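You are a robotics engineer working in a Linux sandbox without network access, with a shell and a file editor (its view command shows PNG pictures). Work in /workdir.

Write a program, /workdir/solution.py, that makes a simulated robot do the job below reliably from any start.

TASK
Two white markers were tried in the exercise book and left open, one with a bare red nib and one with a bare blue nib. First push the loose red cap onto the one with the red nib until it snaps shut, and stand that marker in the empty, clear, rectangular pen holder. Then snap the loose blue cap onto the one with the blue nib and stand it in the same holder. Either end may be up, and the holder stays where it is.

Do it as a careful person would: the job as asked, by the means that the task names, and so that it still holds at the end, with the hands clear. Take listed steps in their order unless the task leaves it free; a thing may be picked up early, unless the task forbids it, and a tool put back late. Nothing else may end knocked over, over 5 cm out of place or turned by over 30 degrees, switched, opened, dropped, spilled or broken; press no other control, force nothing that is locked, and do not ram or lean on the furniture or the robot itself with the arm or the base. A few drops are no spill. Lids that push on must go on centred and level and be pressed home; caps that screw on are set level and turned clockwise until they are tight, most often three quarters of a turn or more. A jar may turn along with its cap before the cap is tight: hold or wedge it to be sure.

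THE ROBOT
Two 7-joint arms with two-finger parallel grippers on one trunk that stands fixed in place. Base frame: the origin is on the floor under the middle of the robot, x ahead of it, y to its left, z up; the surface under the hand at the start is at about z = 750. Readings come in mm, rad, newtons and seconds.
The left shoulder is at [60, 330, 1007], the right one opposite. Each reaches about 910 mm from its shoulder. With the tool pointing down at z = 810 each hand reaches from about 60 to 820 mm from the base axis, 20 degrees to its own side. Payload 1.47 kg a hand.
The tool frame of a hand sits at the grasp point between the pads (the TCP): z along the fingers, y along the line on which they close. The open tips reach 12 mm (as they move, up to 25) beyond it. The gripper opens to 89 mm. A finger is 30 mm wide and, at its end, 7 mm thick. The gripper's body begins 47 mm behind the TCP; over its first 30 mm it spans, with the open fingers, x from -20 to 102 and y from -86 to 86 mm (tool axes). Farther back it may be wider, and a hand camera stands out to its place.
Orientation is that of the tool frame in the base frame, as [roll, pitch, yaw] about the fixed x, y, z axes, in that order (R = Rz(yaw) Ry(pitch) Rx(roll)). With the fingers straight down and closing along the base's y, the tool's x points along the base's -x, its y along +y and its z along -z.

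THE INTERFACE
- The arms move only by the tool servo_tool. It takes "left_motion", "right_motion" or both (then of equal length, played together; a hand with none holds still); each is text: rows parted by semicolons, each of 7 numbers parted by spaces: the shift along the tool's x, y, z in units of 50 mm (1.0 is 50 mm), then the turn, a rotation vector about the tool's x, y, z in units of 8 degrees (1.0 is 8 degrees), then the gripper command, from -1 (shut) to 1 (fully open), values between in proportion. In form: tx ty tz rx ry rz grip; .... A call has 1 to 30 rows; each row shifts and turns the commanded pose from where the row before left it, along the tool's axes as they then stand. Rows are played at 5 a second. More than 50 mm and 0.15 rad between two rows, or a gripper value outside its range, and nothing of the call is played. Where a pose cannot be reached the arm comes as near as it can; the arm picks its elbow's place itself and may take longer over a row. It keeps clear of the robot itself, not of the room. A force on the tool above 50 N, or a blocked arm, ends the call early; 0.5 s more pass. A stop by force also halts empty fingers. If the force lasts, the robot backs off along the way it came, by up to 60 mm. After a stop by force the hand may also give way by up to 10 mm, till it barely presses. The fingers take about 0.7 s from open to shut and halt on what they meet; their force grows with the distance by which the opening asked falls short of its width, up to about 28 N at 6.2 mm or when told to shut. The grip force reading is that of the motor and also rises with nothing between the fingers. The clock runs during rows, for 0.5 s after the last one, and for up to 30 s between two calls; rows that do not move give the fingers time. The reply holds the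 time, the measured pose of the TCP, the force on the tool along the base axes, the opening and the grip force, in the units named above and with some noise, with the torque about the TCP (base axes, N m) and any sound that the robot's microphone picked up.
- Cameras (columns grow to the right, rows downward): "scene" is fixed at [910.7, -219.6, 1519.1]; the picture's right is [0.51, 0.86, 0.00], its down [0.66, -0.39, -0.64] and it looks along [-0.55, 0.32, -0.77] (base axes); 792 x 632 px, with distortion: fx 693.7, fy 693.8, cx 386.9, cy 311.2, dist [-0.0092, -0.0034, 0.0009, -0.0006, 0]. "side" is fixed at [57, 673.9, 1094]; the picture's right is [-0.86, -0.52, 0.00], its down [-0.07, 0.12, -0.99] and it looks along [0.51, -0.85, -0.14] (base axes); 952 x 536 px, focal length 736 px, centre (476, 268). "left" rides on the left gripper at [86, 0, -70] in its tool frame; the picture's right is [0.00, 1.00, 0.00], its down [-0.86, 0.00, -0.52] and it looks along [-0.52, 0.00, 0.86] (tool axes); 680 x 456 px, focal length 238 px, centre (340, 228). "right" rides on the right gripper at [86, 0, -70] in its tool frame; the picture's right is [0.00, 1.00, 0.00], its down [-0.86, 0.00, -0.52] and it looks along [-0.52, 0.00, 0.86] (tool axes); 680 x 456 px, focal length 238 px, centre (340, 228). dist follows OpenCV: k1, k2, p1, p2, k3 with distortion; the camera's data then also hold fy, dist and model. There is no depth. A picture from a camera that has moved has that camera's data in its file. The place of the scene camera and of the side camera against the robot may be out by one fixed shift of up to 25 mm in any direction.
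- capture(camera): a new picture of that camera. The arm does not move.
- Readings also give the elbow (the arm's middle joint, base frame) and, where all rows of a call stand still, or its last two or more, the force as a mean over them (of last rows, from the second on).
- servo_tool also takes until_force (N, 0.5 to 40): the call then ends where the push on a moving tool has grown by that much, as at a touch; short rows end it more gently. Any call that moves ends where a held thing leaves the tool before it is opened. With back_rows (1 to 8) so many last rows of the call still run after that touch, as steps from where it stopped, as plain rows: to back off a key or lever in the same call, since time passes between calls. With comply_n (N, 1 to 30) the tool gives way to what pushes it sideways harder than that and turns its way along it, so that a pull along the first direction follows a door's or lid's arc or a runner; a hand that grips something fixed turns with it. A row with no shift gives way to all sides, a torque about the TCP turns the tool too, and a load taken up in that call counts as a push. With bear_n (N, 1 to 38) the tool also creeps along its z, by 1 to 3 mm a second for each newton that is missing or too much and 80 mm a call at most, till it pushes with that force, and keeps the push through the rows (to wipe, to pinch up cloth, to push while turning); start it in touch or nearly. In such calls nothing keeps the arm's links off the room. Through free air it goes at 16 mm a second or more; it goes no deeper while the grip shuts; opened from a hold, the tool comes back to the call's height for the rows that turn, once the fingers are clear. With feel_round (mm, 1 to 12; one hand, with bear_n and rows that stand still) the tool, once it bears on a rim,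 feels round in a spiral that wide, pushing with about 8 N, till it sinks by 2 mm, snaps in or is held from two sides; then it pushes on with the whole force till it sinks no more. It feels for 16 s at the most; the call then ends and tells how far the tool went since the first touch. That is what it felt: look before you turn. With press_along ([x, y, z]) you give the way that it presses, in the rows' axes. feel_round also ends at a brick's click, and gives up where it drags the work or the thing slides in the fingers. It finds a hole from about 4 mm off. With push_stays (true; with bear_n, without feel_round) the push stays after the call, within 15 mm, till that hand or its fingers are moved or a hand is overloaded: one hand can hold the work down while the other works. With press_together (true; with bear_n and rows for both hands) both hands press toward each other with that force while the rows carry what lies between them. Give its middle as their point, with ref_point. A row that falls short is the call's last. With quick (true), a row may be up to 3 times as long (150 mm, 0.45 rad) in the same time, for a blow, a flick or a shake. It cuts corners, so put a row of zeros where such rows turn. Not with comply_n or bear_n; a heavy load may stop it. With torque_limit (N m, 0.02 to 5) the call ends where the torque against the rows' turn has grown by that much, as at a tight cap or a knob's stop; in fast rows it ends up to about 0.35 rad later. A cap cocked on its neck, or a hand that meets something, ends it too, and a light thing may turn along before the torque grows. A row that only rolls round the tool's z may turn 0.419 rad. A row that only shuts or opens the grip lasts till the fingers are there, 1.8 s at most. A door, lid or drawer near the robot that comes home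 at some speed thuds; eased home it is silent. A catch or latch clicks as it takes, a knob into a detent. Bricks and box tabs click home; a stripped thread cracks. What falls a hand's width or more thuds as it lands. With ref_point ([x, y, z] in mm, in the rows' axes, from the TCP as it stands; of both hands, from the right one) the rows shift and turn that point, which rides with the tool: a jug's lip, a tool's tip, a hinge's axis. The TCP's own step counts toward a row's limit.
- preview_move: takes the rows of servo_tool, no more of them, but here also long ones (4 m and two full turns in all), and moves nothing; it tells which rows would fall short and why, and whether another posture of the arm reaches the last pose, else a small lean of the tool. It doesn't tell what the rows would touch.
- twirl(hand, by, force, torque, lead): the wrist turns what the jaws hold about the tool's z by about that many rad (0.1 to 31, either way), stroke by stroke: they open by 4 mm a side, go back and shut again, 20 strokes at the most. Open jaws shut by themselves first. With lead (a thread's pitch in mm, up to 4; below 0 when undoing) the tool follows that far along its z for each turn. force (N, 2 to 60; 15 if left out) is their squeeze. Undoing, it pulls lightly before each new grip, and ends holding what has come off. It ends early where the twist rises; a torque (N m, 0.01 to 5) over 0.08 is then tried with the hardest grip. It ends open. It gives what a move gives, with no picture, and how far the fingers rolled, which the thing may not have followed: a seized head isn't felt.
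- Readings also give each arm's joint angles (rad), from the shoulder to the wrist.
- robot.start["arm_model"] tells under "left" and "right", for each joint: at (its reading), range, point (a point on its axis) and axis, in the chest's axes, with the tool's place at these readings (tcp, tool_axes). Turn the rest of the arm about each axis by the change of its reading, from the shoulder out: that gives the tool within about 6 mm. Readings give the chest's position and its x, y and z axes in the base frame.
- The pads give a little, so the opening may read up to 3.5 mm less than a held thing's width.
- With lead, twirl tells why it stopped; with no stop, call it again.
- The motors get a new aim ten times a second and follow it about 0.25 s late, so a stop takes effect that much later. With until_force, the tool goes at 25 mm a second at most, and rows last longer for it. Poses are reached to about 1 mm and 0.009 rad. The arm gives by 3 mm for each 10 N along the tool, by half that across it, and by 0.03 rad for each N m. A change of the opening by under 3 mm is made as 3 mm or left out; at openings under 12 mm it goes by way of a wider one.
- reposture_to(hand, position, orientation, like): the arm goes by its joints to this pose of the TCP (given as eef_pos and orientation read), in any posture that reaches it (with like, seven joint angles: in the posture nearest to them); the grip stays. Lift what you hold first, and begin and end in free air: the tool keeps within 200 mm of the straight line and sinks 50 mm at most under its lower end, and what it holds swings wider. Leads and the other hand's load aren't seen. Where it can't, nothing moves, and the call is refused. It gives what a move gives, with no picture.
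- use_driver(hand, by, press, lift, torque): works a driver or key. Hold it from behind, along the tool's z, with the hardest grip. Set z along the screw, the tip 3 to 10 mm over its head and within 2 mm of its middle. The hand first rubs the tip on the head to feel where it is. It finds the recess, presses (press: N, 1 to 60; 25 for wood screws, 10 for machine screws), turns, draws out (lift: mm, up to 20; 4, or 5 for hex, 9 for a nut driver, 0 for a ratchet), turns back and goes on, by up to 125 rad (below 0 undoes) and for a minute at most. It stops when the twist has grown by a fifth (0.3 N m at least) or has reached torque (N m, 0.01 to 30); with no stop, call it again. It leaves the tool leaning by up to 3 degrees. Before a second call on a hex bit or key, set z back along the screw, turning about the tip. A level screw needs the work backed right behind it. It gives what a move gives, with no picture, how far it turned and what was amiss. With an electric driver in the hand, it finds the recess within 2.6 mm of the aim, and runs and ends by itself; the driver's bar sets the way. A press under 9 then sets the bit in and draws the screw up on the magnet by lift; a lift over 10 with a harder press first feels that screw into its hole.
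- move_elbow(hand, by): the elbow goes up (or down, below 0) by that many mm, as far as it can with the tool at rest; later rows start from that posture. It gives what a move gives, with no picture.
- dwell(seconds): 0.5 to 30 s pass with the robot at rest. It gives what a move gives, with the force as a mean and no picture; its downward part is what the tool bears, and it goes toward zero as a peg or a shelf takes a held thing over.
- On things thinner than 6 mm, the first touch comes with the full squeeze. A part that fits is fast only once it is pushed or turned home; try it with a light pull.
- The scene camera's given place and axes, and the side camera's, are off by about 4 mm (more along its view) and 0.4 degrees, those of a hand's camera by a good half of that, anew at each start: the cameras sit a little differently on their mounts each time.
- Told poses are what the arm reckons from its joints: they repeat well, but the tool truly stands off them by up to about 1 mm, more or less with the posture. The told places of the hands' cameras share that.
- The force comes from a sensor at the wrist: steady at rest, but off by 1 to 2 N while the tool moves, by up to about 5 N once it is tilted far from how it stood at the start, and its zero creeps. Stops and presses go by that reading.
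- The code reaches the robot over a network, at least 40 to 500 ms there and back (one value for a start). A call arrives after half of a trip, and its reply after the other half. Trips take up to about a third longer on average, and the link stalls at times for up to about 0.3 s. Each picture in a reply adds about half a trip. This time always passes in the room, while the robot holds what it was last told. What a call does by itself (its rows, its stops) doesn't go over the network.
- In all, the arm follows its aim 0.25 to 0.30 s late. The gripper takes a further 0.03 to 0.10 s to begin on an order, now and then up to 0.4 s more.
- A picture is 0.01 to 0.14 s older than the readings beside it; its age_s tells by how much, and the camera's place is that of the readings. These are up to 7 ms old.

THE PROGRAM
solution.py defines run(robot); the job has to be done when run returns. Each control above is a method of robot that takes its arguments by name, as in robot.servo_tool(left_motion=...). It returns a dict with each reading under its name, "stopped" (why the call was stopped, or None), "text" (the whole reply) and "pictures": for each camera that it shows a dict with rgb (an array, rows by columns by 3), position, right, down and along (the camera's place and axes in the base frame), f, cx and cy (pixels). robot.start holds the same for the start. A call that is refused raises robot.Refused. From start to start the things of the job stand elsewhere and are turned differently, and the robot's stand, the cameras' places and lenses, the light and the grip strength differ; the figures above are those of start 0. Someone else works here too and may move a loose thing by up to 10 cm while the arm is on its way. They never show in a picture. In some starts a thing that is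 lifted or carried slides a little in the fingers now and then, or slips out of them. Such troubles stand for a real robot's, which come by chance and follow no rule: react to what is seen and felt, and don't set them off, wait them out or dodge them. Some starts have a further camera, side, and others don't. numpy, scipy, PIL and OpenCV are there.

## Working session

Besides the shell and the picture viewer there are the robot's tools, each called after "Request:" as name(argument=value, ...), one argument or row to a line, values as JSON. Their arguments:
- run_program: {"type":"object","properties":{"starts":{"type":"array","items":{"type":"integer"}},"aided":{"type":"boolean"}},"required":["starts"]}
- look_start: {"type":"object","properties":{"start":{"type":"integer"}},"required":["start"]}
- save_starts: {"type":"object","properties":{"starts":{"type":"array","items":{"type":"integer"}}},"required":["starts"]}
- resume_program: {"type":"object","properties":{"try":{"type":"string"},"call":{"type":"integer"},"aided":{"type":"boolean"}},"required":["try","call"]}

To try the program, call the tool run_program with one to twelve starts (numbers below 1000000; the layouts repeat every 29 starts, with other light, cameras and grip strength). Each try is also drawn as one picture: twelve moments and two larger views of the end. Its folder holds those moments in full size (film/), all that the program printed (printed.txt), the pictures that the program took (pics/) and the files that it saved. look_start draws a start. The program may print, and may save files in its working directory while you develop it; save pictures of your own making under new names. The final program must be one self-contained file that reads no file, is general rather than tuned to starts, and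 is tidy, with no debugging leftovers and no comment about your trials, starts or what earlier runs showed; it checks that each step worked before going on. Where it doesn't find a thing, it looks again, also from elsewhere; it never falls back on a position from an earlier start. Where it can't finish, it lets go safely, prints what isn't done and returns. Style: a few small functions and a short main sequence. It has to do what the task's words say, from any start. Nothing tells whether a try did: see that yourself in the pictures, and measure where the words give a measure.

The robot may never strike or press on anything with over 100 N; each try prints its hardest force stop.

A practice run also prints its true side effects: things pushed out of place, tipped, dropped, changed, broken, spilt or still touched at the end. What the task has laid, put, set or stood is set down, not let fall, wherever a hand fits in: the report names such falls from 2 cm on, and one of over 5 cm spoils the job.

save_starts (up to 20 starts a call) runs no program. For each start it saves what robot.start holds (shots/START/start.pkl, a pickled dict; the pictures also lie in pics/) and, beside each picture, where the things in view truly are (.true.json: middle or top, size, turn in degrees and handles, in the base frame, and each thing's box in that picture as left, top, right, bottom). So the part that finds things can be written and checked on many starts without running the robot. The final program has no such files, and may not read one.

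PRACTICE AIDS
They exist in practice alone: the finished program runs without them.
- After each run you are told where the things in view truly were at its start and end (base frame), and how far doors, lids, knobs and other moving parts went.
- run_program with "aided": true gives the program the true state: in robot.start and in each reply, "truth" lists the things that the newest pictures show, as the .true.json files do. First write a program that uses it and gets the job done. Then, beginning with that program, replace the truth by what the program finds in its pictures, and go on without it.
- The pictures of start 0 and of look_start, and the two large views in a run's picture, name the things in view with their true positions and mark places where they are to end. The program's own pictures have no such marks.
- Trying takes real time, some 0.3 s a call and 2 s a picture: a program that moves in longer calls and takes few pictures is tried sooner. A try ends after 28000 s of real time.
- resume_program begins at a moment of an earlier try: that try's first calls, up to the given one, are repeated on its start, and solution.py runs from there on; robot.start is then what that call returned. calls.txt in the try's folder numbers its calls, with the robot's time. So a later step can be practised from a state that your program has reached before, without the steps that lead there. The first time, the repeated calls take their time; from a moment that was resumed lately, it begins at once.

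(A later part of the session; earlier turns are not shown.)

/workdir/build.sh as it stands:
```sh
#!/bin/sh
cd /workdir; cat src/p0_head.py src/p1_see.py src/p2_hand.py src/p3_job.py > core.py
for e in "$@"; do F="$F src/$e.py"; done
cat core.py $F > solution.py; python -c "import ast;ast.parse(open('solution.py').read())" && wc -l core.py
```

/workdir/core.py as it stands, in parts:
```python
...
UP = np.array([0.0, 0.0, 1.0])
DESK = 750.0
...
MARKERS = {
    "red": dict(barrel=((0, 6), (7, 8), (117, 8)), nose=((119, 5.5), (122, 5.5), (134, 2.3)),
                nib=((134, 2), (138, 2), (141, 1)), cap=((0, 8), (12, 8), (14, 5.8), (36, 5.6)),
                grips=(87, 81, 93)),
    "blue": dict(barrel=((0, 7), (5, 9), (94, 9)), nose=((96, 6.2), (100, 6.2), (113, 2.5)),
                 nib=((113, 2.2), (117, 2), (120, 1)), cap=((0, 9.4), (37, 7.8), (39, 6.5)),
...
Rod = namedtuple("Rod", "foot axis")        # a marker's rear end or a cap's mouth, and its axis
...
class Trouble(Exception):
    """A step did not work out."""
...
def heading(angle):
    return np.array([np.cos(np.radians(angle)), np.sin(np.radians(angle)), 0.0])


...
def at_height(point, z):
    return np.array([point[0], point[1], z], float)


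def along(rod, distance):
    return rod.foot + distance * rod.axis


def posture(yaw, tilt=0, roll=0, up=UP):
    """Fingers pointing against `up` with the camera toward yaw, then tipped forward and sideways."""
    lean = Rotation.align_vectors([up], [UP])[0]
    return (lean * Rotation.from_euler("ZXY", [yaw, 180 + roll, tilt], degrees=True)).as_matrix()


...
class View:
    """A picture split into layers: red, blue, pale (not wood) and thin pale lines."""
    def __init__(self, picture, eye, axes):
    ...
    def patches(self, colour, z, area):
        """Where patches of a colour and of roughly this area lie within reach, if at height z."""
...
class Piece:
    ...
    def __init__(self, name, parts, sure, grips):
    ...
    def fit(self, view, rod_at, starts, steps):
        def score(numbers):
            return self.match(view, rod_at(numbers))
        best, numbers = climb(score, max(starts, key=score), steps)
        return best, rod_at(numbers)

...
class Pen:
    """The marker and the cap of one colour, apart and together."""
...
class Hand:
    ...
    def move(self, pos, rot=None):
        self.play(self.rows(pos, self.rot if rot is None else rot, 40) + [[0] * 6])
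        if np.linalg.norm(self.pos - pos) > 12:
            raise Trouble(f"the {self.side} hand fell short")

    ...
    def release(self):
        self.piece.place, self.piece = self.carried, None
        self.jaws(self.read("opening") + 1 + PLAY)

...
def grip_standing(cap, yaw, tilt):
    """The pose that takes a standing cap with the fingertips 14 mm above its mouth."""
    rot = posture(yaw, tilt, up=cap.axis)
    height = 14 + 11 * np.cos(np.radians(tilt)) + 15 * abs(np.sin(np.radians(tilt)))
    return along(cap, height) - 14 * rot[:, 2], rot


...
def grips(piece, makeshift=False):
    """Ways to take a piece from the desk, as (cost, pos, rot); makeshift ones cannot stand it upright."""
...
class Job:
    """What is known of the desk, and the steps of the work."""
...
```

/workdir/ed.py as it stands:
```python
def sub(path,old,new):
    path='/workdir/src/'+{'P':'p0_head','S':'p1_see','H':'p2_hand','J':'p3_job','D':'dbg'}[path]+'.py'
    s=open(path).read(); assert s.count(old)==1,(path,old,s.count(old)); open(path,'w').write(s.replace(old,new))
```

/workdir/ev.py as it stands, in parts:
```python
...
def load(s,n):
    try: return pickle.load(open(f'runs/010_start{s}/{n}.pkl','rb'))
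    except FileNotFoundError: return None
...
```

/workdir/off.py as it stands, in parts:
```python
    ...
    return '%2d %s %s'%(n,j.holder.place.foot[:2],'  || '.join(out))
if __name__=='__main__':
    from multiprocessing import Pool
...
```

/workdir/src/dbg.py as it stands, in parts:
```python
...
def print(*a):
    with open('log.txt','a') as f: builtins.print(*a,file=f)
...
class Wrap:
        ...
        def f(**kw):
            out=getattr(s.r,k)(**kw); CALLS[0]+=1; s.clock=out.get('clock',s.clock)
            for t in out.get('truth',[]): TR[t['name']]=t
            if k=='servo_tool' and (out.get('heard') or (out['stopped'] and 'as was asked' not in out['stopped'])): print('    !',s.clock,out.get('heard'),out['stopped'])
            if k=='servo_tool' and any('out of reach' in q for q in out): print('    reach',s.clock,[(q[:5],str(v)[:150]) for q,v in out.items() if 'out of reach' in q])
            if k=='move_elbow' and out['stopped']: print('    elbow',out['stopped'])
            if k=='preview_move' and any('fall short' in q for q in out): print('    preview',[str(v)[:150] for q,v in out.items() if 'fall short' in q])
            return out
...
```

Request:
run_program(
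  starts=[6,4,5,7,11,13,15,16,17,19],
  aided=true,
)

```text
start 6: the program ran to its end; ended at 571 s after 377 calls; force stops 0; side effects: none; picture: runs/027_start6/film.png
truly, at the start (base frame, mm): red whiteboard marker middle [520.0, -191.0, 758.0], turned 117.0 degrees; pen holder middle [525.0, -70.0, 801.0], turned 126.0 degrees; blue big-tank marker middle [433.0, -120.0, 759.0], turned 86.0 degrees; blue big-tank marker cap middle [430.0, 119.0, 769.0], turned -90.0 degrees; red whiteboard marker cap middle [550.0, 150.0, 768.0], turned -90.0 degrees; scale tare key middle [673.0, 285.0, 766.0], slid to -0.0 (shut 0.0, open 2.0)
truly, at the end (base frame, mm): red whiteboard marker middle [377.0, -122.0, 821.0], turned -68.0 degrees; pen holder middle [525.0, -70.0, 801.0], turned 126.0 degrees; blue big-tank marker middle [433.0, -120.0, 759.0], turned 86.0 degrees; red whiteboard marker cap middle [377.0, -122.0, 884.0], turned -105.0 degrees; scale tare key middle [673.0, 285.0, 766.0], slid to -0.0 (shut 0.0, open 2.0); scale power key middle [688.0, 396.0, 766.0], slid to -0.0 (shut 0.0, open 2.0); blue big-tank marker cap middle [430.0, 119.0, 769.0], turned -90.0 degrees; desk scale middle [756.0, 329.0, 759.0], turned -98.0 degrees; charging pad middle [650.0, -535.0, 754.0], turned -90.0 degrees; exercise book's right page middle [757.0, -90.0, 754.0], its own corners [[644.0, -35.0, 752.0], [661.0, -171.0, 754.0], [870.0, -145.0, 753.0], [852.0, -8.0, 752.0]], 100% lying open; exercise book middle [757.0, -91.0, 752.0], turned -83.0 degrees; charging pad lead middle [750.0, -579.0, 752.0]; exercise book's left page middle [739.0, 49.0, 754.0], its own corners [[627.0, 104.0, 753.0], [644.0, -33.0, 752.0], [852.0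, -6.0, 752.0], [835.0, 130.0, 756.0]], 100% lying open; game controller middle [862.0, -287.0, 768.0], turned -90.0 degrees; exercise book cover middle [740.0, 47.0, 752.0], turned to 0.0 degrees (shut 180.0, open 0.0); controller pairing button middle [890.0, -272.0, 786.0], slid to -0.0 (shut 0.0, open 2.0)
truly, parts that move: scale tare key slides from 0 (shut) to 2 (open) mm: -0 at the start, -0 to -0 on the way, -0 at the end; controller pairing button slides from 0 (shut) to 2 (open) mm: -0 at the start, -0 to -0 on the way, -0 at the end; thumb stick turns from 0 (shut) to 20 (open) degrees: 0 at the start, 0 to 0 on the way, 0 at the end; scale power key slides from 0 (shut) to 2 (open) mm: -0 at the start, -0 to -0 on the way, -0 at the end; exercise book cover turns from 180 (shut) to 0 (open) degrees: 0 at the start, 0 to 0 on the way, 0 at the end

start 4: the program ran to its end; ended at 422 s after 260 calls; force stops 0; side effects: none; picture: runs/027_start4/film.png
truly, at the start (base frame, mm): red whiteboard marker middle [570.0, -241.0, 758.0], turned 117.0 degrees; pen holder middle [548.0, -2.0, 801.0], turned -107.0 degrees; blue big-tank marker middle [483.0, -170.0, 759.0], turned 86.0 degrees; blue big-tank marker cap middle [480.0, 69.0, 769.0], turned -90.0 degrees; red whiteboard marker cap middle [600.0, 100.0, 768.0], turned -90.0 degrees
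truly, at the end (base frame, mm): red whiteboard marker middle [550.0, -29.0, 824.0], turned -98.0 degrees; pen holder middle [548.0, 1.0, 801.0], turned -108.0 degrees; blue big-tank marker middle [546.0, 29.0, 814.0], turned -92.0 degrees; scale power key middle [738.0, 346.0, 766.0], slid to -0.0 (shut 0.0, open 2.0); scale tare key middle [723.0, 235.0, 766.0], slid to -0.0 (shut 0.0, open 2.0); red whiteboard marker cap middle [559.0, -40.0, 886.0], turned -172.0 degrees; blue big-tank marker cap middle [541.0, 36.0, 866.0], turned -124.0 degrees; right desk drawer middle [579.0, -270.0, 652.0], slid to 0.0 (shut 0.0, open 320.0); desk scale middle [806.0, 279.0, 759.0], turned -98.0 degrees; charging pad middle [700.0, -585.0, 754.0], turned -90.0 degrees; exercise book's right page middle [807.0, -140.0, 754.0], its own corners [[694.0, -85.0, 752.0], [711.0, -221.0, 754.0], [920.0, -195.0, 753.0], [902.0, -58.0, 752.0]], 100% lying open; exercise book middle [807.0, -141.0, 752.0], turned -83.0 degrees; small whiteboard middle [750.0, 610.0, 753.0], turned -87.0 degrees; game controller middle [912.0, -337.0, 768.0], turned -90.0 degrees; charging pad lead middle [800.0, -629.0, 752.0]
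truly, parts that move: right desk drawer slides from 0 (shut) to 320 (open) mm: 0 at the start, 0 to 0 on the way, 0 at the end; scale power key slides from 0 (shut) to 2 (open) mm: -0 at the start, -0 to -0 on the way, -0 at the end; scale tare key slides from 0 (shut) to 2 (open) mm: -0 at the start, -0 to -0 on the way, -0 at the end; left desk drawer slides from 0 (shut) to 320 (open) mm: 0 at the start, 0 to 0 on the way, 0 at the end; exercise book cover turns from 180 (shut) to 0 (open) degrees: 0 at the start, 0 to 0 on the way, 0 at the end; thumb stick turns from 0 (shut) to 20 (open) degrees: 0 at the start, 0 to 0 on the way, 0 at the end

start 5: the program ran to its end; ended at 420 s after 250 calls; force stops 0; side effects: none; picture: runs/027_start5/film.png
truly, at the start (base frame, mm): red whiteboard marker middle [570.0, -241.0, 758.0], turned 117.0 degrees; pen holder middle [611.0, 17.0, 801.0], turned -6.0 degrees; blue big-tank marker middle [483.0, -170.0, 759.0], turned 86.0 degrees; blue big-tank marker cap middle [480.0, 69.0, 769.0], turned -90.0 degrees; red whiteboard marker cap middle [600.0, 100.0, 768.0], turned -90.0 degrees
truly, at the end (base frame, mm): red whiteboard marker middle [635.0, 5.0, 823.0], turned -91.0 degrees; pen holder middle [609.0, 18.0, 801.0], turned -6.0 degrees; blue big-tank marker middle [586.0, 29.0, 814.0], turned -92.0 degrees; scale power key middle [738.0, 346.0, 766.0], slid to -0.0 (shut 0.0, open 2.0); scale tare key middle [723.0, 235.0, 766.0], slid to -0.0 (shut 0.0, open 2.0); blue big-tank marker cap middle [581.0, 37.0, 865.0], turned -140.0 degrees; desk scale middle [806.0, 279.0, 759.0], turned -98.0 degrees; red whiteboard marker cap middle [643.0, -10.0, 884.0], turned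 151.0 degrees; charging pad middle [700.0, -585.0, 754.0], turned -90.0 degrees; exercise book's right page middle [807.0, -140.0, 754.0], its own corners [[694.0, -85.0, 752.0], [711.0, -221.0, 754.0], [920.0, -195.0, 753.0], [902.0, -58.0, 752.0]], 100% lying open; exercise book middle [807.0, -141.0, 752.0], turned -83.0 degrees; small whiteboard middle [750.0, 610.0, 753.0], turned -87.0 degrees; game controller middle [912.0, -337.0, 768.0], turned -90.0 degrees; charging pad lead middle [800.0, -629.0, 752.0]
truly, parts that move: right desk drawer slides from 0 (shut) to 320 (open) mm: 0 at the start, 0 to 0 on the way, 0 at the end; scale power key slides from 0 (shut) to 2 (open) mm: -0 at the start, -0 to -0 on the way, -0 at the end; scale tare key slides from 0 (shut) to 2 (open) mm: -0 at the start, -0 to -0 on the way, -0 at the end; left desk drawer slides from 0 (shut) to 320 (open) mm: 0 at the start, 0 to 0 on the way, 0 at the end; exercise book cover turns from 180 (shut) to 0 (open) degrees: 0 at the start, 0 to 0 on the way, 0 at the end

start 7: the program ran to its end; ended at 449 s after 255 calls; force stops 0; side effects: none; picture: runs/027_start7/film.png
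truly, at the start (base frame, mm): red whiteboard marker middle [620.0, -191.0, 758.0], turned 117.0 degrees; pen holder middle [511.0, 5.0, 801.0], turned -178.0 degrees; blue big-tank marker middle [533.0, -120.0, 759.0], turned 86.0 degrees; blue big-tank marker cap middle [530.0, 119.0, 769.0], turned -90.0 degrees; red whiteboard marker cap middle [650.0, 150.0, 768.0], turned -90.0 degrees
truly, at the end (base frame, mm): red whiteboard marker middle [539.0, -5.0, 824.0], turned -96.0 degrees; pen holder middle [510.0, 6.0, 801.0], turned 180.0 degrees; blue big-tank marker middle [486.0, 16.0, 814.0], turned -98.0 degrees; scale tare key middle [773.0, 285.0, 766.0], slid to -0.0 (shut 0.0, open 2.0); scale power key middle [788.0, 396.0, 766.0], slid to -0.0 (shut 0.0, open 2.0); desk scale middle [856.0, 329.0, 759.0], turned -98.0 degrees; red whiteboard marker cap middle [545.0, -17.0, 886.0], turned -125.0 degrees; charging pad middle [750.0, -535.0, 754.0], turned -90.0 degrees; right desk drawer middle [629.0, -220.0, 652.0], slid to 0.0 (shut 0.0, open 320.0); blue big-tank marker cap middle [480.0, 23.0, 866.0], turned -133.0 degrees; left desk drawer middle [629.0, 500.0, 652.0], slid to 0.0 (shut 0.0, open 320.0); exercise book's right page middle [857.0, -90.0, 754.0], its own corners [[744.0, -35.0, 752.0], [761.0, -171.0, 754.0], [970.0, -145.0, 753.0], [952.0, -8.0, 752.0]], 100% lying open; exercise book middle [857.0, -91.0, 752.0], turned -83.0 degrees; charging pad lead middle [850.0, -579.0, 752.0]; controller back button middle [978.0, -287.0, 786.0], slid to -0.0 (shut 0.0, open 2.0); game controller middle [962.0, -287.0, 768.0], turned -90.0 degrees
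truly, parts that move: right desk drawer slides from 0 (shut) to 320 (open) mm: 0 at the start, 0 to 0 on the way, 0 at the end; scale tare key slides from 0 (shut) to 2 (open) mm: -0 at the start, -0 to -0 on the way, -0 at the end; scale power key slides from 0 (shut) to 2 (open) mm: -0 at the start, -0 to -0 on the way, -0 at the end; left desk drawer slides from 0 (shut) to 320 (open) mm: 0 at the start, 0 to 0 on the way, 0 at the end; exercise book cover turns from 180 (shut) to 0 (open) degrees: 0 at the start, 0 to 0 on the way, 0 at the end; controller back button slides from 0 (shut) to 2 (open) mm: -0 at the start, -0 to -0 on the way, -0 at the end; controller pairing button slides from 0 (shut) to 2 (open) mm: -0 at the start, -0 to -0 on the way, -0 at the end; thumb stick turns from 0 (shut) to 20 (open) degrees: 0 at the start, 0 to 0 on the way, 0 at the end

start 11: the program ran to its end; ended at 413 s after 249 calls; force stops 0; side effects: none; picture: runs/027_start11/film.png
truly, at the start (base frame, mm): red whiteboard marker middle [520.0, -141.0, 758.0], turned 117.0 degrees; pen holder middle [499.0, 278.0, 801.0], turned -150.0 degrees; blue big-tank marker middle [433.0, -70.0, 759.0], turned 86.0 degrees; blue big-tank marker cap middle [430.0, 169.0, 769.0], turned -90.0 degrees; red whiteboard marker cap middle [550.0, 200.0, 768.0], turned -90.0 degrees
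truly, at the end (base frame, mm): red whiteboard marker middle [529.0, 282.0, 824.0], turned -65.0 degrees; pen holder middle [499.0, 278.0, 801.0], turned -150.0 degrees; blue big-tank marker middle [473.0, 274.0, 814.0], turned -68.0 degrees; blue big-tank marker cap middle [464.0, 277.0, 865.0], turned -128.0 degrees; red whiteboard marker cap middle [541.0, 276.0, 886.0], turned -49.0 degrees; charging pad middle [650.0, -485.0, 754.0], turned -90.0 degrees; scale tare key middle [673.0, 335.0, 766.0], slid to -0.0 (shut 0.0, open 2.0); scale power key middle [688.0, 446.0, 766.0], slid to -0.0 (shut 0.0, open 2.0); desk scale middle [756.0, 379.0, 759.0], turned -98.0 degrees; charging pad lead middle [750.0, -529.0, 752.0]; exercise book's left page middle [739.0, 99.0, 754.0], its own corners [[627.0, 154.0, 753.0], [644.0, 17.0, 752.0], [852.0, 44.0, 752.0], [835.0, 180.0, 756.0]], 100% lying open; exercise book cover middle [740.0, 97.0, 752.0], turned to 0.0 degrees (shut 180.0, open 0.0); game controller middle [862.0, -237.0, 768.0], turned -90.0 degrees; exercise book's right page middle [757.0, -40.0, 754.0], its own corners [[644.0, 15.0, 752.0], [661.0, -121.0, 754.0], [870.0, -95.0, 753.0], [852.0, 42.0, 752.0]], 100% lying open; exercise book middle [757.0, -41.0, 752.0], turned -83.0 degrees
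truly, parts that move: scale tare key slides from 0 (shut) to 2 (open) mm: -0 at the start, -0 to -0 on the way, -0 at the end; scale power key slides from 0 (shut) to 2 (open) mm: -0 at the start, -0 to -0 on the way, -0 at the end; exercise book cover turns from 180 (shut) to 0 (open) degrees: 0 at the start, 0 to 0 on the way, 0 at the end

start 13: the program ran to its end; ended at 426 s after 252 calls; force stops 0; side effects: none; picture: runs/027_start13/film.png
truly, at the start (base frame, mm): red whiteboard marker middle [620.0, -191.0, 758.0], turned 117.0 degrees; pen holder middle [458.0, 61.0, 801.0], turned 137.0 degrees; blue big-tank marker middle [533.0, -120.0, 759.0], turned 86.0 degrees; blue big-tank marker cap middle [530.0, 119.0, 769.0], turned -90.0 degrees; red whiteboard marker cap middle [650.0, 150.0, 768.0], turned -90.0 degrees
truly, at the end (base frame, mm): red whiteboard marker middle [484.0, 50.0, 823.0], turned -91.0 degrees; pen holder middle [456.0, 61.0, 801.0], turned 136.0 degrees; blue big-tank marker middle [431.0, 73.0, 814.0], turned -94.0 degrees; scale tare key middle [773.0, 285.0, 766.0], slid to -0.0 (shut 0.0, open 2.0); red whiteboard marker cap middle [498.0, 54.0, 885.0], turned -119.0 degrees; charging pad middle [750.0, -535.0, 754.0], turned -90.0 degrees; desk scale middle [856.0, 329.0, 759.0], turned -98.0 degrees; blue big-tank marker cap middle [422.0, 71.0, 865.0], turned -139.0 degrees; charging pad lead middle [850.0, -579.0, 752.0]
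truly, parts that move: right desk drawer slides from 0 (shut) to 320 (open) mm: 0 at the start, 0 to 0 on the way, 0 at the end; scale tare key slides from 0 (shut) to 2 (open) mm: -0 at the start, -0 to -0 on the way, -0 at the end; scale power key slides from 0 (shut) to 2 (open) mm: -0 at the start, -0 to -0 on the way, -0 at the end; left desk drawer slides from 0 (shut) to 320 (open) mm: 0 at the start, 0 to 0 on the way, 0 at the end; exercise book cover turns from 180 (shut) to 0 (open) degrees: 0 at the start, 0 to 0 on the way, 0 at the end

start 15: the program ran to its end; ended at 426 s after 252 calls; force stops 0; side effects: none; picture: runs/027_start15/film.png
truly, at the start (base frame, mm): red whiteboard marker middle [570.0, -141.0, 758.0], turned 117.0 degrees; pen holder middle [430.0, 86.0, 801.0], turned 97.0 degrees; blue big-tank marker middle [483.0, -70.0, 759.0], turned 86.0 degrees; blue big-tank marker cap middle [480.0, 169.0, 769.0], turned -90.0 degrees
truly, at the end (base frame, mm): red whiteboard marker middle [445.0, 60.0, 824.0], turned -94.0 degrees; pen holder middle [429.0, 86.0, 801.0], turned 98.0 degrees; blue big-tank marker middle [417.0, 111.0, 814.0], turned -91.0 degrees; scale tare key middle [723.0, 335.0, 766.0], slid to -0.0 (shut 0.0, open 2.0); blue big-tank marker cap middle [409.0, 115.0, 865.0], turned -165.0 degrees; red whiteboard marker cap middle [457.0, 55.0, 886.0], turned -123.0 degrees; scale power key middle [738.0, 446.0, 766.0], slid to -0.0 (shut 0.0, open 2.0); charging pad middle [700.0, -485.0, 754.0], turned -90.0 degrees; desk scale middle [806.0, 379.0, 759.0], turned -98.0 degrees; charging pad lead middle [800.0, -529.0, 752.0]; exercise book's left page middle [789.0, 99.0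, 754.0], its own corners [[677.0, 154.0, 753.0], [694.0, 17.0, 752.0], [902.0, 44.0, 752.0], [885.0, 180.0, 756.0]], 100% lying open; exercise book cover middle [790.0, 97.0, 752.0], turned to 0.0 degrees (shut 180.0, open 0.0); exercise book's right page middle [807.0, -40.0, 754.0], its own corners [[694.0, 15.0, 752.0], [711.0, -121.0, 754.0], [920.0, -95.0, 753.0], [902.0, 42.0, 752.0]], 100% lying open; exercise book middle [807.0, -41.0, 752.0], turned -83.0 degrees
truly, parts that move: right desk drawer slides from 0 (shut) to 320 (open) mm: 0 at the start, 0 to 0 on the way, 0 at the end; scale tare key slides from 0 (shut) to 2 (open) mm: -0 at the start, -0 to -0 on the way, -0 at the end; scale power key slides from 0 (shut) to 2 (open) mm: -0 at the start, -0 to -0 on the way, -0 at the end; left desk drawer slides from 0 (shut) to 320 (open) mm: 0 at the start, 0 to 0 on the way, 0 at the end; exercise book cover turns from 180 (shut) to 0 (open) degrees: 0 at the start, 0 to 0 on the way, 0 at the end

start 16: the program ran to its end; ended at 482 s after 265 calls; force stops 0; side effects: none; picture: runs/027_start16/film.png
truly, at the start (base frame, mm): red whiteboard marker middle [570.0, -191.0, 758.0], turned 117.0 degrees; pen holder middle [564.0, -83.0, 801.0], turned 32.0 degrees; blue big-tank marker middle [483.0, -120.0, 759.0], turned 86.0 degrees; blue big-tank marker cap middle [480.0, 119.0, 769.0], turned -90.0 degrees; red whiteboard marker cap middle [600.0, 150.0, 768.0], turned -90.0 degrees
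truly, at the end (base frame, mm): red whiteboard marker middle [593.0, -79.0, 824.0], turned -90.0 degrees; pen holder middle [563.0, -83.0, 801.0], turned 33.0 degrees; blue big-tank marker middle [536.0, -90.0, 814.0], turned -101.0 degrees; blue big-tank marker cap middle [528.0, -85.0, 865.0], turned -137.0 degrees; red whiteboard marker cap middle [605.0, -83.0, 886.0], turned -123.0 degrees; scale tare key middle [723.0, 285.0, 766.0], slid to -0.0 (shut 0.0, open 2.0); scale power key middle [738.0, 396.0, 766.0], slid to -0.0 (shut 0.0, open 2.0); right desk drawer middle [579.0, -220.0, 652.0], slid to 0.0 (shut 0.0, open 320.0); charging pad middle [700.0, -535.0, 754.0], turned -90.0 degrees; desk scale middle [806.0, 329.0, 759.0], turned -98.0 degrees; exercise book's right page middle [807.0, -90.0, 754.0], its own corners [[694.0, -35.0, 752.0], [711.0, -171.0, 754.0], [920.0, -145.0, 753.0], [902.0, -8.0, 752.0]], 100% lying open; charging pad lead middle [800.0, -579.0, 752.0]; exercise book middle [807.0, -91.0, 752.0], turned -83.0 degrees; exercise book's left page middle [789.0, 49.0, 754.0], its own corners [[677.0, 104.0, 753.0], [694.0, -33.0, 752.0], [902.0, -6.0, 752.0], [885.0, 130.0, 756.0]], 100% lying open; game controller middle [912.0, -287.0, 768.0], turned -90.0 degrees; exercise book cover middle [790.0, 47.0, 752.0], turned to 0.0 degrees (shut 180.0, open 0.0)
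truly, parts that move: right desk drawer slides from 0 (shut) to 320 (open) mm: 0 at the start, 0 to 0 on the way, 0 at the end; scale tare key slides from 0 (shut) to 2 (open) mm: -0 at the start, -0 to -0 on the way, -0 at the end; scale power key slides from 0 (shut) to 2 (open) mm: -0 at the start, -0 to -0 on the way, -0 at the end; left desk drawer slides from 0 (shut) to 320 (open) mm: 0 at the start, 0 to 0 on the way, 0 at the end; exercise book cover turns from 180 (shut) to 0 (open) degrees: 0 at the start, 0 to 0 on the way, 0 at the end; controller back button slides from 0 (shut) to 2 (open) mm: -0 at the start, -0 to -0 on the way, -0 at the end; controller pairing button slides from 0 (shut) to 2 (open) mm: -0 at the start, -0 to -0 on the way, -0 at the end

start 17: the program ran to its end; ended at 689 s after 338 calls; force stops 0; side effects: none; picture: runs/027_start17/film.png
truly, at the start (base frame, mm): red whiteboard marker middle [520.0, -191.0, 758.0], turned 117.0 degrees; pen holder middle [352.0, -3.0, 801.0], turned -80.0 degrees; blue big-tank marker middle [433.0, -120.0, 759.0], turned 86.0 degrees; blue big-tank marker cap middle [430.0, 119.0, 769.0], turned -90.0 degrees; red whiteboard marker cap middle [550.0, 150.0, 768.0], turned -90.0 degrees
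truly, at the end (base frame, mm): red whiteboard marker middle [368.0, -26.0, 824.0], turned 30.0 degrees; pen holder middle [351.0, -2.0, 801.0], turned -80.0 degrees; blue big-tank marker middle [337.0, 23.0, 814.0], turned -107.0 degrees; scale tare key middle [673.0, 285.0, 766.0], slid to -0.0 (shut 0.0, open 2.0); charging pad middle [650.0, -535.0, 754.0], turned -90.0 degrees; desk scale middle [756.0, 330.0, 759.0], turned -98.0 degrees; red whiteboard marker cap middle [379.0, -34.0, 886.0], turned -10.0 degrees; blue big-tank marker cap middle [329.0, 25.0, 866.0], turned -139.0 degrees; exercise book's right page middle [757.0, -90.0, 754.0], its own corners [[644.0, -34.0, 752.0], [661.0, -171.0, 754.0], [870.0, -145.0, 753.0], [852.0, -8.0, 752.0]], 100% lying open; charging pad lead middle [751.0, -578.0, 752.0]; exercise book middle [757.0, -91.0, 752.0], turned -83.0 degrees; game controller middle [862.0, -287.0, 768.0], turned -90.0 degrees; exercise book's left page middle [739.0, 49.0, 754.0], its own corners [[627.0, 104.0, 753.0], [644.0, -33.0, 752.0], [852.0, -6.0, 752.0], [835.0, 130.0, 756.0]], 100% lying open; exercise book cover middle [740.0, 47.0, 752.0], turned to 0.0 degrees (shut 180.0, open 0.0); thumb stick middle [906.0, -274.0, 793.0], turned to 0.0 degrees (shut 0.0, open 20.0)
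truly, parts that move: thumb stick turns from 0 (shut) to 20 (open) degrees: 0 at the start, 0 to 0 on the way, 0 at the end; scale tare key slides from 0 (shut) to 2 (open) mm: -0 at the start, -0 to -0 on the way, -0 at the end; scale power key slides from 0 (shut) to 2 (open) mm: -0 at the start, -0 to -0 on the way, -0 at the end; exercise book cover turns from 180 (shut) to 0 (open) degrees: 0 at the start, 0 to 0 on the way, 0 at the end

start 19: the program ran to its end; ended at 404 s after 262 calls; force stops 0; side effects: none; picture: runs/027_start19/film.png
truly, at the start (base frame, mm): red whiteboard marker middle [620.0, -191.0, 758.0], turned 117.0 degrees; pen holder middle [682.0, -80.0, 801.0], turned 11.0 degrees; blue big-tank marker middle [533.0, -120.0, 759.0], turned 86.0 degrees; blue big-tank marker cap middle [530.0, 119.0, 769.0], turned -90.0 degrees; red whiteboard marker cap middle [650.0, 150.0, 768.0], turned -90.0 degrees
truly, at the end (base frame, mm): red whiteboard marker middle [710.0, -85.0, 824.0], turned -91.0 degrees; pen holder middle [680.0, -80.0, 801.0], turned 12.0 degrees; blue big-tank marker middle [657.0, -78.0, 813.0], turned -98.0 degrees; scale tare key middle [773.0, 285.0, 766.0], slid to -0.0 (shut 0.0, open 2.0); red whiteboard marker cap middle [720.0, -95.0, 886.0], turned -117.0 degrees; scale power key middle [788.0, 396.0, 766.0], slid to -0.0 (shut 0.0, open 2.0); blue big-tank marker cap middle [646.0, -69.0, 864.0], turned -132.0 degrees; charging pad middle [750.0, -535.0, 754.0], turned -90.0 degrees; desk scale middle [856.0, 330.0, 759.0], turned -98.0 degrees; exercise book's right page middle [857.0, -90.0, 754.0], its own corners [[744.0, -34.0, 752.0], [761.0, -171.0, 754.0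], [970.0, -145.0, 753.0], [952.0, -8.0, 752.0]], 100% lying open; charging pad lead middle [851.0, -578.0, 752.0]; exercise book middle [857.0, -91.0, 752.0], turned -83.0 degrees; game controller middle [962.0, -287.0, 768.0], turned -90.0 degrees; exercise book's left page middle [839.0, 49.0, 754.0], its own corners [[727.0, 104.0, 753.0], [744.0, -33.0, 752.0], [952.0, -6.0, 752.0], [935.0, 130.0, 756.0]], 100% lying open; exercise book cover middle [840.0, 47.0, 752.0], turned to 0.0 degrees (shut 180.0, open 0.0); small whiteboard middle [800.0, 660.0, 753.0], turned -87.0 degrees
truly, parts that move: right desk drawer slides from 0 (shut) to 320 (open) mm: 0 at the start, 0 to 0 on the way, 0 at the end; scale tare key slides from 0 (shut) to 2 (open) mm: -0 at the start, -0 to -0 on the way, -0 at the end; left desk drawer slides from 0 (shut) to 320 (open) mm: 0 at the start, 0 to 0 on the way, 0 at the end; exercise book cover turns from 180 (shut) to 0 (open) degrees: 0 at the start, 0 to 0 on the way, 0 at the end; scale power key slides from 0 (shut) to 2 (open) mm: -0 at the start, -0 to -0 on the way, -0 at the end; thumb stick turns from 0 (shut) to 20 (open) degrees: 0 at the start, 0 to 0 on the way, 0 at the end; controller back button slides from 0 (shut) to 2 (open) mm: -0 at the start, -0 to -0 on the way, -0 at the end; controller pairing button slides from 0 (shut) to 2 (open) mm: -0 at the start, -0 to -0 on the way, -0 at the end
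```

```bash
cd /workdir; grep -vE '^      v|found pen holder' runs/027_start6/log.txt | cut -c1-170 | uniq -c | head -60; for s in 4 5 7 11 13 15 16 17 19; do echo "== $s"; grep -vE '^      v|^  (found|grab|refit|chose|feel|press|in holder)|snap None|^END' runs/027_start$s/log.txt | cut -c1-170; done
```

```text
      1   found red cap [550.4 149.8 750. ] err [ 0.4 -0.2  0. ] tilt 0/0 yaw 0/-90.0
      1   found red marker [ 589.6 -199.3  758. ] err [-0.3  0.9  0. ] tilt 90/90 yaw 172/117.0
      1   chose right [ 497.2 -189.4  779.1] [ -7.5   7.  180. ] room 13
      1   grab right red marker 16.0 err [-1.4  0.6  0. ] tilt 90/90 yaw 173/-98.0 t 76.0 call 43
      1   chose left [550.4 149.8 789. ] [-180.    0.  180.] room 95
      1   grab left red cap 14.8 err [1.4 0.8 0. ] tilt 0/0 yaw 0/-90.0 t 99.4 call 55
      1   chose right [ 385.4 -139.9  845.7] [-74.7   0.  -90. ] room 38
      1   feel right True left [-0.6  0.3 17.5] foot [ 379.  -119.3  751.6] F [-0.2  0.4  0.9] el 1194 J1 0.55 J2 0.75 J7 -2.98
      1   refit red marker v8 score 0.59 [-0.8  0.2 -0.4] err [ 0.6 -0.2  0.3] tilt 1/0 yaw 98/-70.0
      1   refit red cap v8 score 0.66 [-3.   2.2  7.6] err [-1.4  0.5 -2. ] tilt 15/0 yaw 165/-104.0
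      1   refit red marker v10 score 0.57 [ 0.2 -0.2  0.2] err [0.5 0.  0.5] tilt 0/0 yaw 94/-70.0
      1   refit red cap v10 score 0.71 [ 0.  -0.8 -0.4] err [-1.5  0.  -0.4] tilt 1/15 yaw 5/-105.0
      1   feel left True left [ 0.8 -0.8  7.3] foot [ 380.3 -120.6  867.2] F [-0.4  0.7  2.9] el 1234 J1 1.16 J2 0.54 J7 0.46
      1   feel left True left [ 0.2 -0.7  9.5] foot  F [-0.3  0.1  0.7] el 1269 J1 1.29 J2 0.32 J7 0.60
      1     ! 169.6 snap None
      1   press True 21 [-1.2  0.5 21.7] [-1.7  0.5 23. ] [-2.6  2.1 24.4] [ 0.  -0.5  0.1] [ 378.1 -117.9  942.3]
      1   grab left capped red marker 14.4 err [0.4 0.1 0.2] tilt 0/0 yaw 78/-70.0 t 178.6 call 105
      1   chose left [ 533.6  -82.9 1074.9] [ 138.9    0.  -157.3] room 63
      1     ! 192.1 thud stopped in row 6 (left hand): the held thing left the tool; the commanded pose is now the measured one
      1 the capped red marker slipped out of the left hand
      1   in holder None [[377.0, -122.0, 821.0], 0] t 211.1
      1 the capped red marker is not found
      1   in holder None [[377.0, -122.0, 821.0], 0] t 337.5
      1 the capped red marker is not found
      1   in holder None [[377.0, -122.0, 821.0], 0] t 462.4
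      1 the capped red marker is not found
      1 Not done: the red marker is not capped and standing in the holder.
      1 Not done: the blue marker is not capped and standing in the holder.
      1 END t 570.9 calls 377
== 4
== 5
    ! 315.4 None stopped in row 2 (left hand): it sank and bears again, or is held from two sides; the commanded pose is now the measured one
  seek [502.3 -81.7 845.2] [2.3, 0.8, -19.5]
== 7
== 11
== 13
== 15
    short left [563.7   0.7 947.9] [-0.7 -0.1 -6. ] 0.0 [0.56, 0.5, 0.02, 1.42, 0.0, 1.25, 0.11]
== 16
== 17
    ! 223.7 None stopped in row 4 (left hand): the held thing left the tool; the commanded pose is now the measured one
the capped red marker slipped out of the left hand
    ! 226.9 thud None
== 19
```

```bash
cd /workdir && grep -vE 'found pen holder' runs/027_start17/log.txt | cut -c1-150 | awk '/grab left capped red/{f=1} f' | head -44; grep -A8 "in holder None" runs/027_start6/log.txt | head -14; ls runs/027_start6 | head -30 | tr '\n' ' '
```

```text
  grab left capped red marker 14.8 err [-0.3  0.2  0.2] tilt 3/3 yaw -82/-83.0 t 208.7 call 106
  chose left [ 354.4  -19.9 1073.3] [ 130.1    0.  -164.9] room 63
    ! 223.7 None stopped in row 4 (left hand): the held thing left the tool; the commanded pose is now the measured one
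the capped red marker slipped out of the left hand
    ! 226.9 thud None
      v11 1.19 1.19 1.19
  in holder None [[546.0, 59.0, 758.0], 90] t 252.3
      v14 1.17 1.17 1.17
      v15 0.77 0.08
      v16 0.76 0.08
  found capped red marker [517.1  -3.8 758. ] err [1.4 0.9 0. ] tilt 90/90 yaw 64/-26.0
  chose right [554.5  74.7 776.5] [-115.5    0.   180. ] room 57
      v17 0.59
  grab right capped red marker 16.0 err [ 0.3 -0.1  0. ] tilt 90/90 yaw 64/-25.0 t 306.7 call 157
  chose right [506.  -17.4 838.6] [-71.1   0.  -90. ] room 52
  feel right True left [ 0.2  0.  15.4] foot [500.3   0.1 749.4] F [ 0.2 -1.1  1. ] el 1157 J1 0.30 J2 0.87 J7 -2.64
  grab left capped red marker 14.4 err [ 0.3  0.2 -1.1] tilt 0/0 yaw 104/84.0 t 340.4 call 169
  chose left [ 354.2  -17.6 1074.3] [ 115.1    0.  -165. ] room 63
  refit capped red marker v18 score 0.58 [0.8 0.8 0. ] err [ 0.1 -1.8 -1. ] tilt 0/1 yaw 18/30.0
      v19 0.86 0.86 0.86
  feel left True left [ 0.3  0.3 14.3] foot [355.4 -22.7 752.3] F [-0.3  0.4  0.2] el 1304 J1 0.76 J2 -0.13 J7 -0.40
  feel left False left [ 0.   0.1 -0.1] foot [355.8 -21.5 754.1] F [-0.6  0.4 -0.5] el 1298 J1 0.74 J2 0.04 J7 -0.43
      v20 1.06 1.06 1.06
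  in holder [ 28.9 -32.8 135. ] [[369.0, -27.0, 824.0], 12] t 426.6
      v23 1.06 1.06 1.06
      v24 0.94 0.39 0.39
  found blue cap [430.8 120.4 750. ] err [0.8 1.4 0.5] tilt 0/0 yaw 0/-90.0
      v25 0.65 0.49 0.07
  found blue marker [ 431.6 -178.2  759. ] err [1.2 1.7 0. ] tilt 90/90 yaw 88/86.0
  chose right [ 434.6 -108.3  776.5] [-92.5   0.  180. ] room 24
      v26 0.64
  grab right blue marker 17.7 err [0.7 1.2 0. ] tilt 90/90 yaw 87/178.0 t 481.1 call 236
  chose left [430.8 120.4 789. ] [-180.    0.  180.] room 32
      v27 0.91
  grab left blue cap 19.6 err [1.5 1.3 0.5] tilt 0/0 yaw 0/-90.0 t 505.9 call 248
  chose right [502.1 -17.1 821.3] [-83.1   0.  -90. ] room 53
  feel right True left [ 0.4  0.2 18.6] foot [500.8   0.3 752.6] F [ 0.1 -1.2  0.5] el 1172 J1 0.42 J2 0.81 J7 -2.74
  refit blue marker v28 score 0.67 [-2.6  1.5 -0.2] err [ 0.4  0.3 -0.1] tilt 0/0 yaw 139/-83.0
  refit blue cap v28 score 0.78 [ 0.2  0.8 -1.1] err [ 2.2 -0.  -0.6] tilt 2/1 yaw -17/-113.0
  feel left True left [ 1.5 -1.   8.1] foot [501.6   0.6 844.1] F [-1.2  0.4  0.8] el 1268 J1 0.59 J2 0.32 J7 0.26
  feel left True left [0.6 0.4 9.2] foot  F [0.  0.3 0.7] el 1270 J1 0.59 J2 0.31 J7 0.25
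    ! 584.0 snap None
  press True 20 [-2.8  2.2 21. ] [-2.8  2.2 21. ] [-1.6  1.7 21. ] [0.1 0.6 0.3] [496.9   4.3 921.9]
  grab left capped blue marker 19.6 err [-0.6  0.4  0. ] tilt 0/0 yaw 135/-83.0 t 597.5 call 296
  in holder None [[377.0, -122.0, 821.0], 0] t 211.1
      v15 1.30 1.30 1.30
  found pen holder [525.8 -69.6 750. ] err [0.8 0.4] 0
      v16 0.20 0.17
      v17 0.33 0.26
      v18 0.31 0.30
      v19 
      v20 
      v21 0.44 0.30
--
  in holder None [[377.0, -122.0, 821.0], 0] t 337.5
      v32 1.30 1.30 1.30
  found pen holder [525.8 -70.  750. ] err [0.8 0. ] 0
      v33 0.18 0.12
calls.txt film film.png log.txt pics printed.txt solution.py v01_r_survey.pkl v02_l_survey.pkl v03_r_look_at.pkl v04_l_look_at.pkl v05_r_look_at.pkl v06_r_take.pkl v07_l_take.pkl v08_l_put_cap_on.pkl v09_r_put_cap_on.pkl v10_l_put_cap_on.pkl v11_r_put_cap_on.pkl v12_r_look_at.pkl v13_r_look_at.pkl v14_r_look_at.pkl v15_r_look_at.pkl v16_r_look_at.pkl v17_l_look_at.pkl v18_r_look_at.pkl v19_l_look_at.pkl v20_r_look_at.pkl v21_l_look_at.pkl v22_r_look_at.pkl v23_l_look_at.pkl 
```

```bash
cd /workdir && cat > e5.py <<'E'
from ed import sub
sub('S','''may be lying on the desk or, if a cap, standing."""''','''may be lying or standing on the desk."""''')
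sub('S','''        if self.is_cap:
            for x, y, _ in view.patches(self.colour, DESK + self.mark, self.area):
                yield self.fit(view, lambda p: Rod(at_height(p, DESK), UP), [(x, y)], (2, 2))''','''        for x, y, _ in view.patches(self.colour, DESK + self.mark, self.area):
            yield self.fit(view, lambda p: Rod(at_height(p, DESK), UP), [(x, y)], (2, 2))''')
E
python e5.py && ./build.sh dbg && cat > fp.py <<'E'
import sys,pickle,numpy as np,cv2,glob
from core import *
from multiprocessing import Pool
np.set_printoptions(precision=0,suppress=True,linewidth=200)
pens=[Pen(c,**s) for c,s in MARKERS.items()]
def one(f):
    d=pickle.load(open(f,'rb')); v=View(d['pic'],d['eye'],d['axes']); out=[]
    for pen,nm in zip(pens,('red whiteboard marker','blue big-tank marker')):
        t=d['T'].get(nm); c=d['T'].get(nm+' cap')
        if not t or not c: continue
        capped=np.linalg.norm(np.subtract(t['centre'],c['centre']))<66 and abs(t['tilt']-c['tilt'])<5
        for p in (pen.marker,pen.whole):
            if capped!=(p is pen.whole): continue
            for x,y,_ in v.patches(p.colour,DESK+p.mark,p.area):
                s,rod=p.fit(v,lambda q:Rod(at_height(q,DESK),UP),[(x,y)],(2,2))
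                out.append((round(s,2),p.name,f[5:],round(np.linalg.norm((rod.foot-t['centre'])[:2])),t['tilt']))
    return out
if __name__=='__main__':
    fs=[f for f in glob.glob('runs/027*/v*.pkl') if 'look_at' in f or 'survey' in f]
    R=sorted((r for o in Pool(2).map(one,fs) for r in o),reverse=True)
    for n in ('red marker','blue marker'): print(*[r for r in R if r[1]==n][:8],sep='\n')
    print(*[r for r in R if 'capped' in r[1] and r[4]<3][:14],sep='\n'); print(*[r for r in R if 'capped' in r[1] and r[4]>60][:4],sep='\n'); print(*[r for r in R if 'capped' in r[1] and 3<r[4]<60][:4],sep='\n')
E
time python fp.py
```

```text
889 core.py
(np.float32(0.45), 'red marker', '027_start5/v01_r_survey.pkl', 269, 90)
(np.float32(0.36), 'red marker', '027_start5/v04_l_look_at.pkl', 343, 90)
(np.float32(0.36), 'red marker', '027_start4/v05_r_look_at.pkl', 36, 90)
(np.float32(0.36), 'red marker', '027_start19/v06_r_look_at.pkl', 36, 90)
(np.float32(0.35), 'red marker', '027_start19/v05_l_look_at.pkl', 341, 90)
(np.float32(0.34), 'red marker', '027_start7/v05_r_look_at.pkl', 37, 90)
(np.float32(0.34), 'red marker', '027_start17/v06_r_look_at.pkl', 37, 90)
(np.float32(0.34), 'red marker', '027_start16/v05_r_look_at.pkl', 36, 90)
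(np.float32(0.64), 'blue marker', '027_start15/v16_l_look_at.pkl', 238, 90)
(np.float32(0.63), 'blue marker', '027_start19/v18_r_look_at.pkl', 36, 90)
(np.float32(0.63), 'blue marker', '027_start17/v25_r_look_at.pkl', 36, 90)
(np.float32(0.62), 'blue marker', '027_start4/v17_r_look_at.pkl', 36, 90)
(np.float32(0.62), 'blue marker', '027_start13/v17_r_look_at.pkl', 36, 90)
(np.float32(0.62), 'blue marker', '027_start13/v01_r_survey.pkl', 30, 90)
(np.float32(0.61), 'blue marker', '027_start7/v17_r_look_at.pkl', 36, 90)
(np.float32(0.61), 'blue marker', '027_start16/v17_r_look_at.pkl', 37, 90)
(np.float32(0.77), 'capped red marker', '027_start6/v54_l_look_at.pkl', 2, 0)
(np.float32(0.77), 'capped red marker', '027_start6/v38_l_look_at.pkl', 2, 0)
(np.float32(0.77), 'capped red marker', '027_start6/v21_l_look_at.pkl', 2, 0)
(np.float32(0.73), 'capped red marker', '027_start6/v57_r_look_at.pkl', 1, 0)
(np.float32(0.73), 'capped red marker', '027_start6/v41_r_look_at.pkl', 1, 0)
(np.float32(0.73), 'capped red marker', '027_start6/v24_r_look_at.pkl', 2, 0)
(np.float32(0.71), 'capped red marker', '027_start6/v50_l_look_at.pkl', 2, 0)
(np.float32(0.71), 'capped red marker', '027_start6/v34_l_look_at.pkl', 2, 0)
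(np.float32(0.71), 'capped red marker', '027_start6/v17_l_look_at.pkl', 3, 0)
(np.float32(0.7), 'capped red marker', '027_start6/v51_r_look_at.pkl', 1, 0)
(np.float32(0.69), 'capped red marker', '027_start6/v49_r_look_at.pkl', 0, 0)
(np.float32(0.69), 'capped red marker', '027_start6/v35_r_look_at.pkl', 0, 0)
(np.float32(0.69), 'capped red marker', '027_start6/v22_r_look_at.pkl', 0, 0)
(np.float32(0.69), 'capped red marker', '027_start6/v18_r_look_at.pkl', 1, 0)
(np.float32(0.43), 'capped red marker', '027_start17/v16_l_look_at.pkl', 39, 90)
(np.float32(0.41), 'capped red marker', '027_start17/v15_r_look_at.pkl', 7, 90)
(np.float32(0.14), 'capped red marker', '027_start17/v13_l_look_at.pkl', 76, 90)
(np.float32(0.62), 'capped red marker', '027_start4/v17_r_look_at.pkl', 11, 12)
(np.float32(0.55), 'capped red marker', '027_start15/v17_r_look_at.pkl', 13, 11)
(np.float32(0.55), 'capped blue marker', '027_start5/v26_l_look_at.pkl', 13, 10)
(np.float32(0.55), 'capped blue marker', '027_start4/v26_l_look_at.pkl', 15, 10)
real	0m6.842s
user	0m12.845s
sys	0m0.230s
```

```bash
cd /workdir && cat > e6.py <<'E'
from ed import sub
sub('S','''may be lying or standing on the desk."""''','''may be lying on the desk or, with a cap on top, standing."""''')
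sub('S','''        for x, y, _ in view.patches(self.colour, DESK + self.mark, self.area):
            yield self.fit(view, lambda p: Rod(at_height(p, DESK), UP), [(x, y)], (2, 2))''','''        if self.kind != "open marker":
            for x, y, _ in view.patches(self.colour, DESK + self.mark, self.area):
                yield self.fit(view, lambda p: Rod(at_height(p, DESK), UP), [(x, y)], (2, 2))''')
sub('S','''    def __init__(self, name, parts, sure, grips):
        self.name, self.parts, self.sure, self.grips = name, parts, sure, grips
        _, self.colour, outline = parts[-1]
''','''    def __init__(self, kind, parts, sure, grips):
        self.kind, self.parts, self.sure, self.grips = kind, parts, sure, grips
        _, self.colour, outline = parts[-1]
        self.name, self.is_cap = f"{self.colour} {kind}", kind == "cap"
''')
sub('S','''        self.is_cap = len(parts) == 1
''','')
sub('S','f"{colour} marker"','"open marker"'); sub('S','f"{colour} cap"','"cap"'); sub('S','f"capped {colour} marker"','"capped marker"')
sub('J','''    if rod.axis[2] > 0.5:
        for yaw, tilt in product(range(-180, 180, 15), (0, 15, -15, 30, -30)):
            yield abs(tilt) / 7 + abs(yaw) / 60, *grip_standing(rod, yaw, tilt)
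''','''    if rod.axis[2] > 0.5 and piece.is_cap:
        for yaw, tilt in product(range(-180, 180, 15), (0, 15, -15, 30, -30)):
            yield abs(tilt) / 7 + abs(yaw) / 60, *grip_standing(rod, yaw, tilt)
    elif rod.axis[2] > 0.5:
        for yaw in range(-180, 180, 10):
            yield abs(abs(yaw) - 90) / 3, along(rod, piece.grips[0]) - 18 * heading(yaw), posture(yaw, 90)
''')
sub('J','the {rest.marker.name} is not capped','the {rest.cap.colour} marker is not capped')
sub('D',"TN={'red marker'","TN={'red open marker':'red whiteboard marker','blue open marker':'blue big-tank marker','red capped marker':'red whiteboard marker','blue capped marker':'blue big-tank marker','red marker'")
E
python e6.py && cat > src/x_stand.py <<'E'


_sih=Job.stand_in_holder; DONE=set()
def sih(self,pen):
    if pen not in DONE:
        DONE.add(pen); self.capper.release(); self.capper.move(self.capper.pos+50*UP)
        raise Trouble('TEST left standing')
    _sih(self,pen)
Job.stand_in_holder=sih
E
./build.sh dbg x_stand; python -c "
from core import *
print(posture(30,90)[:,2],heading(30))"
```

```text
893 core.py
[ 8.66025404e-01  5.00000000e-01 -1.52655666e-16] [0.8660254 0.5       0.       ]
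```

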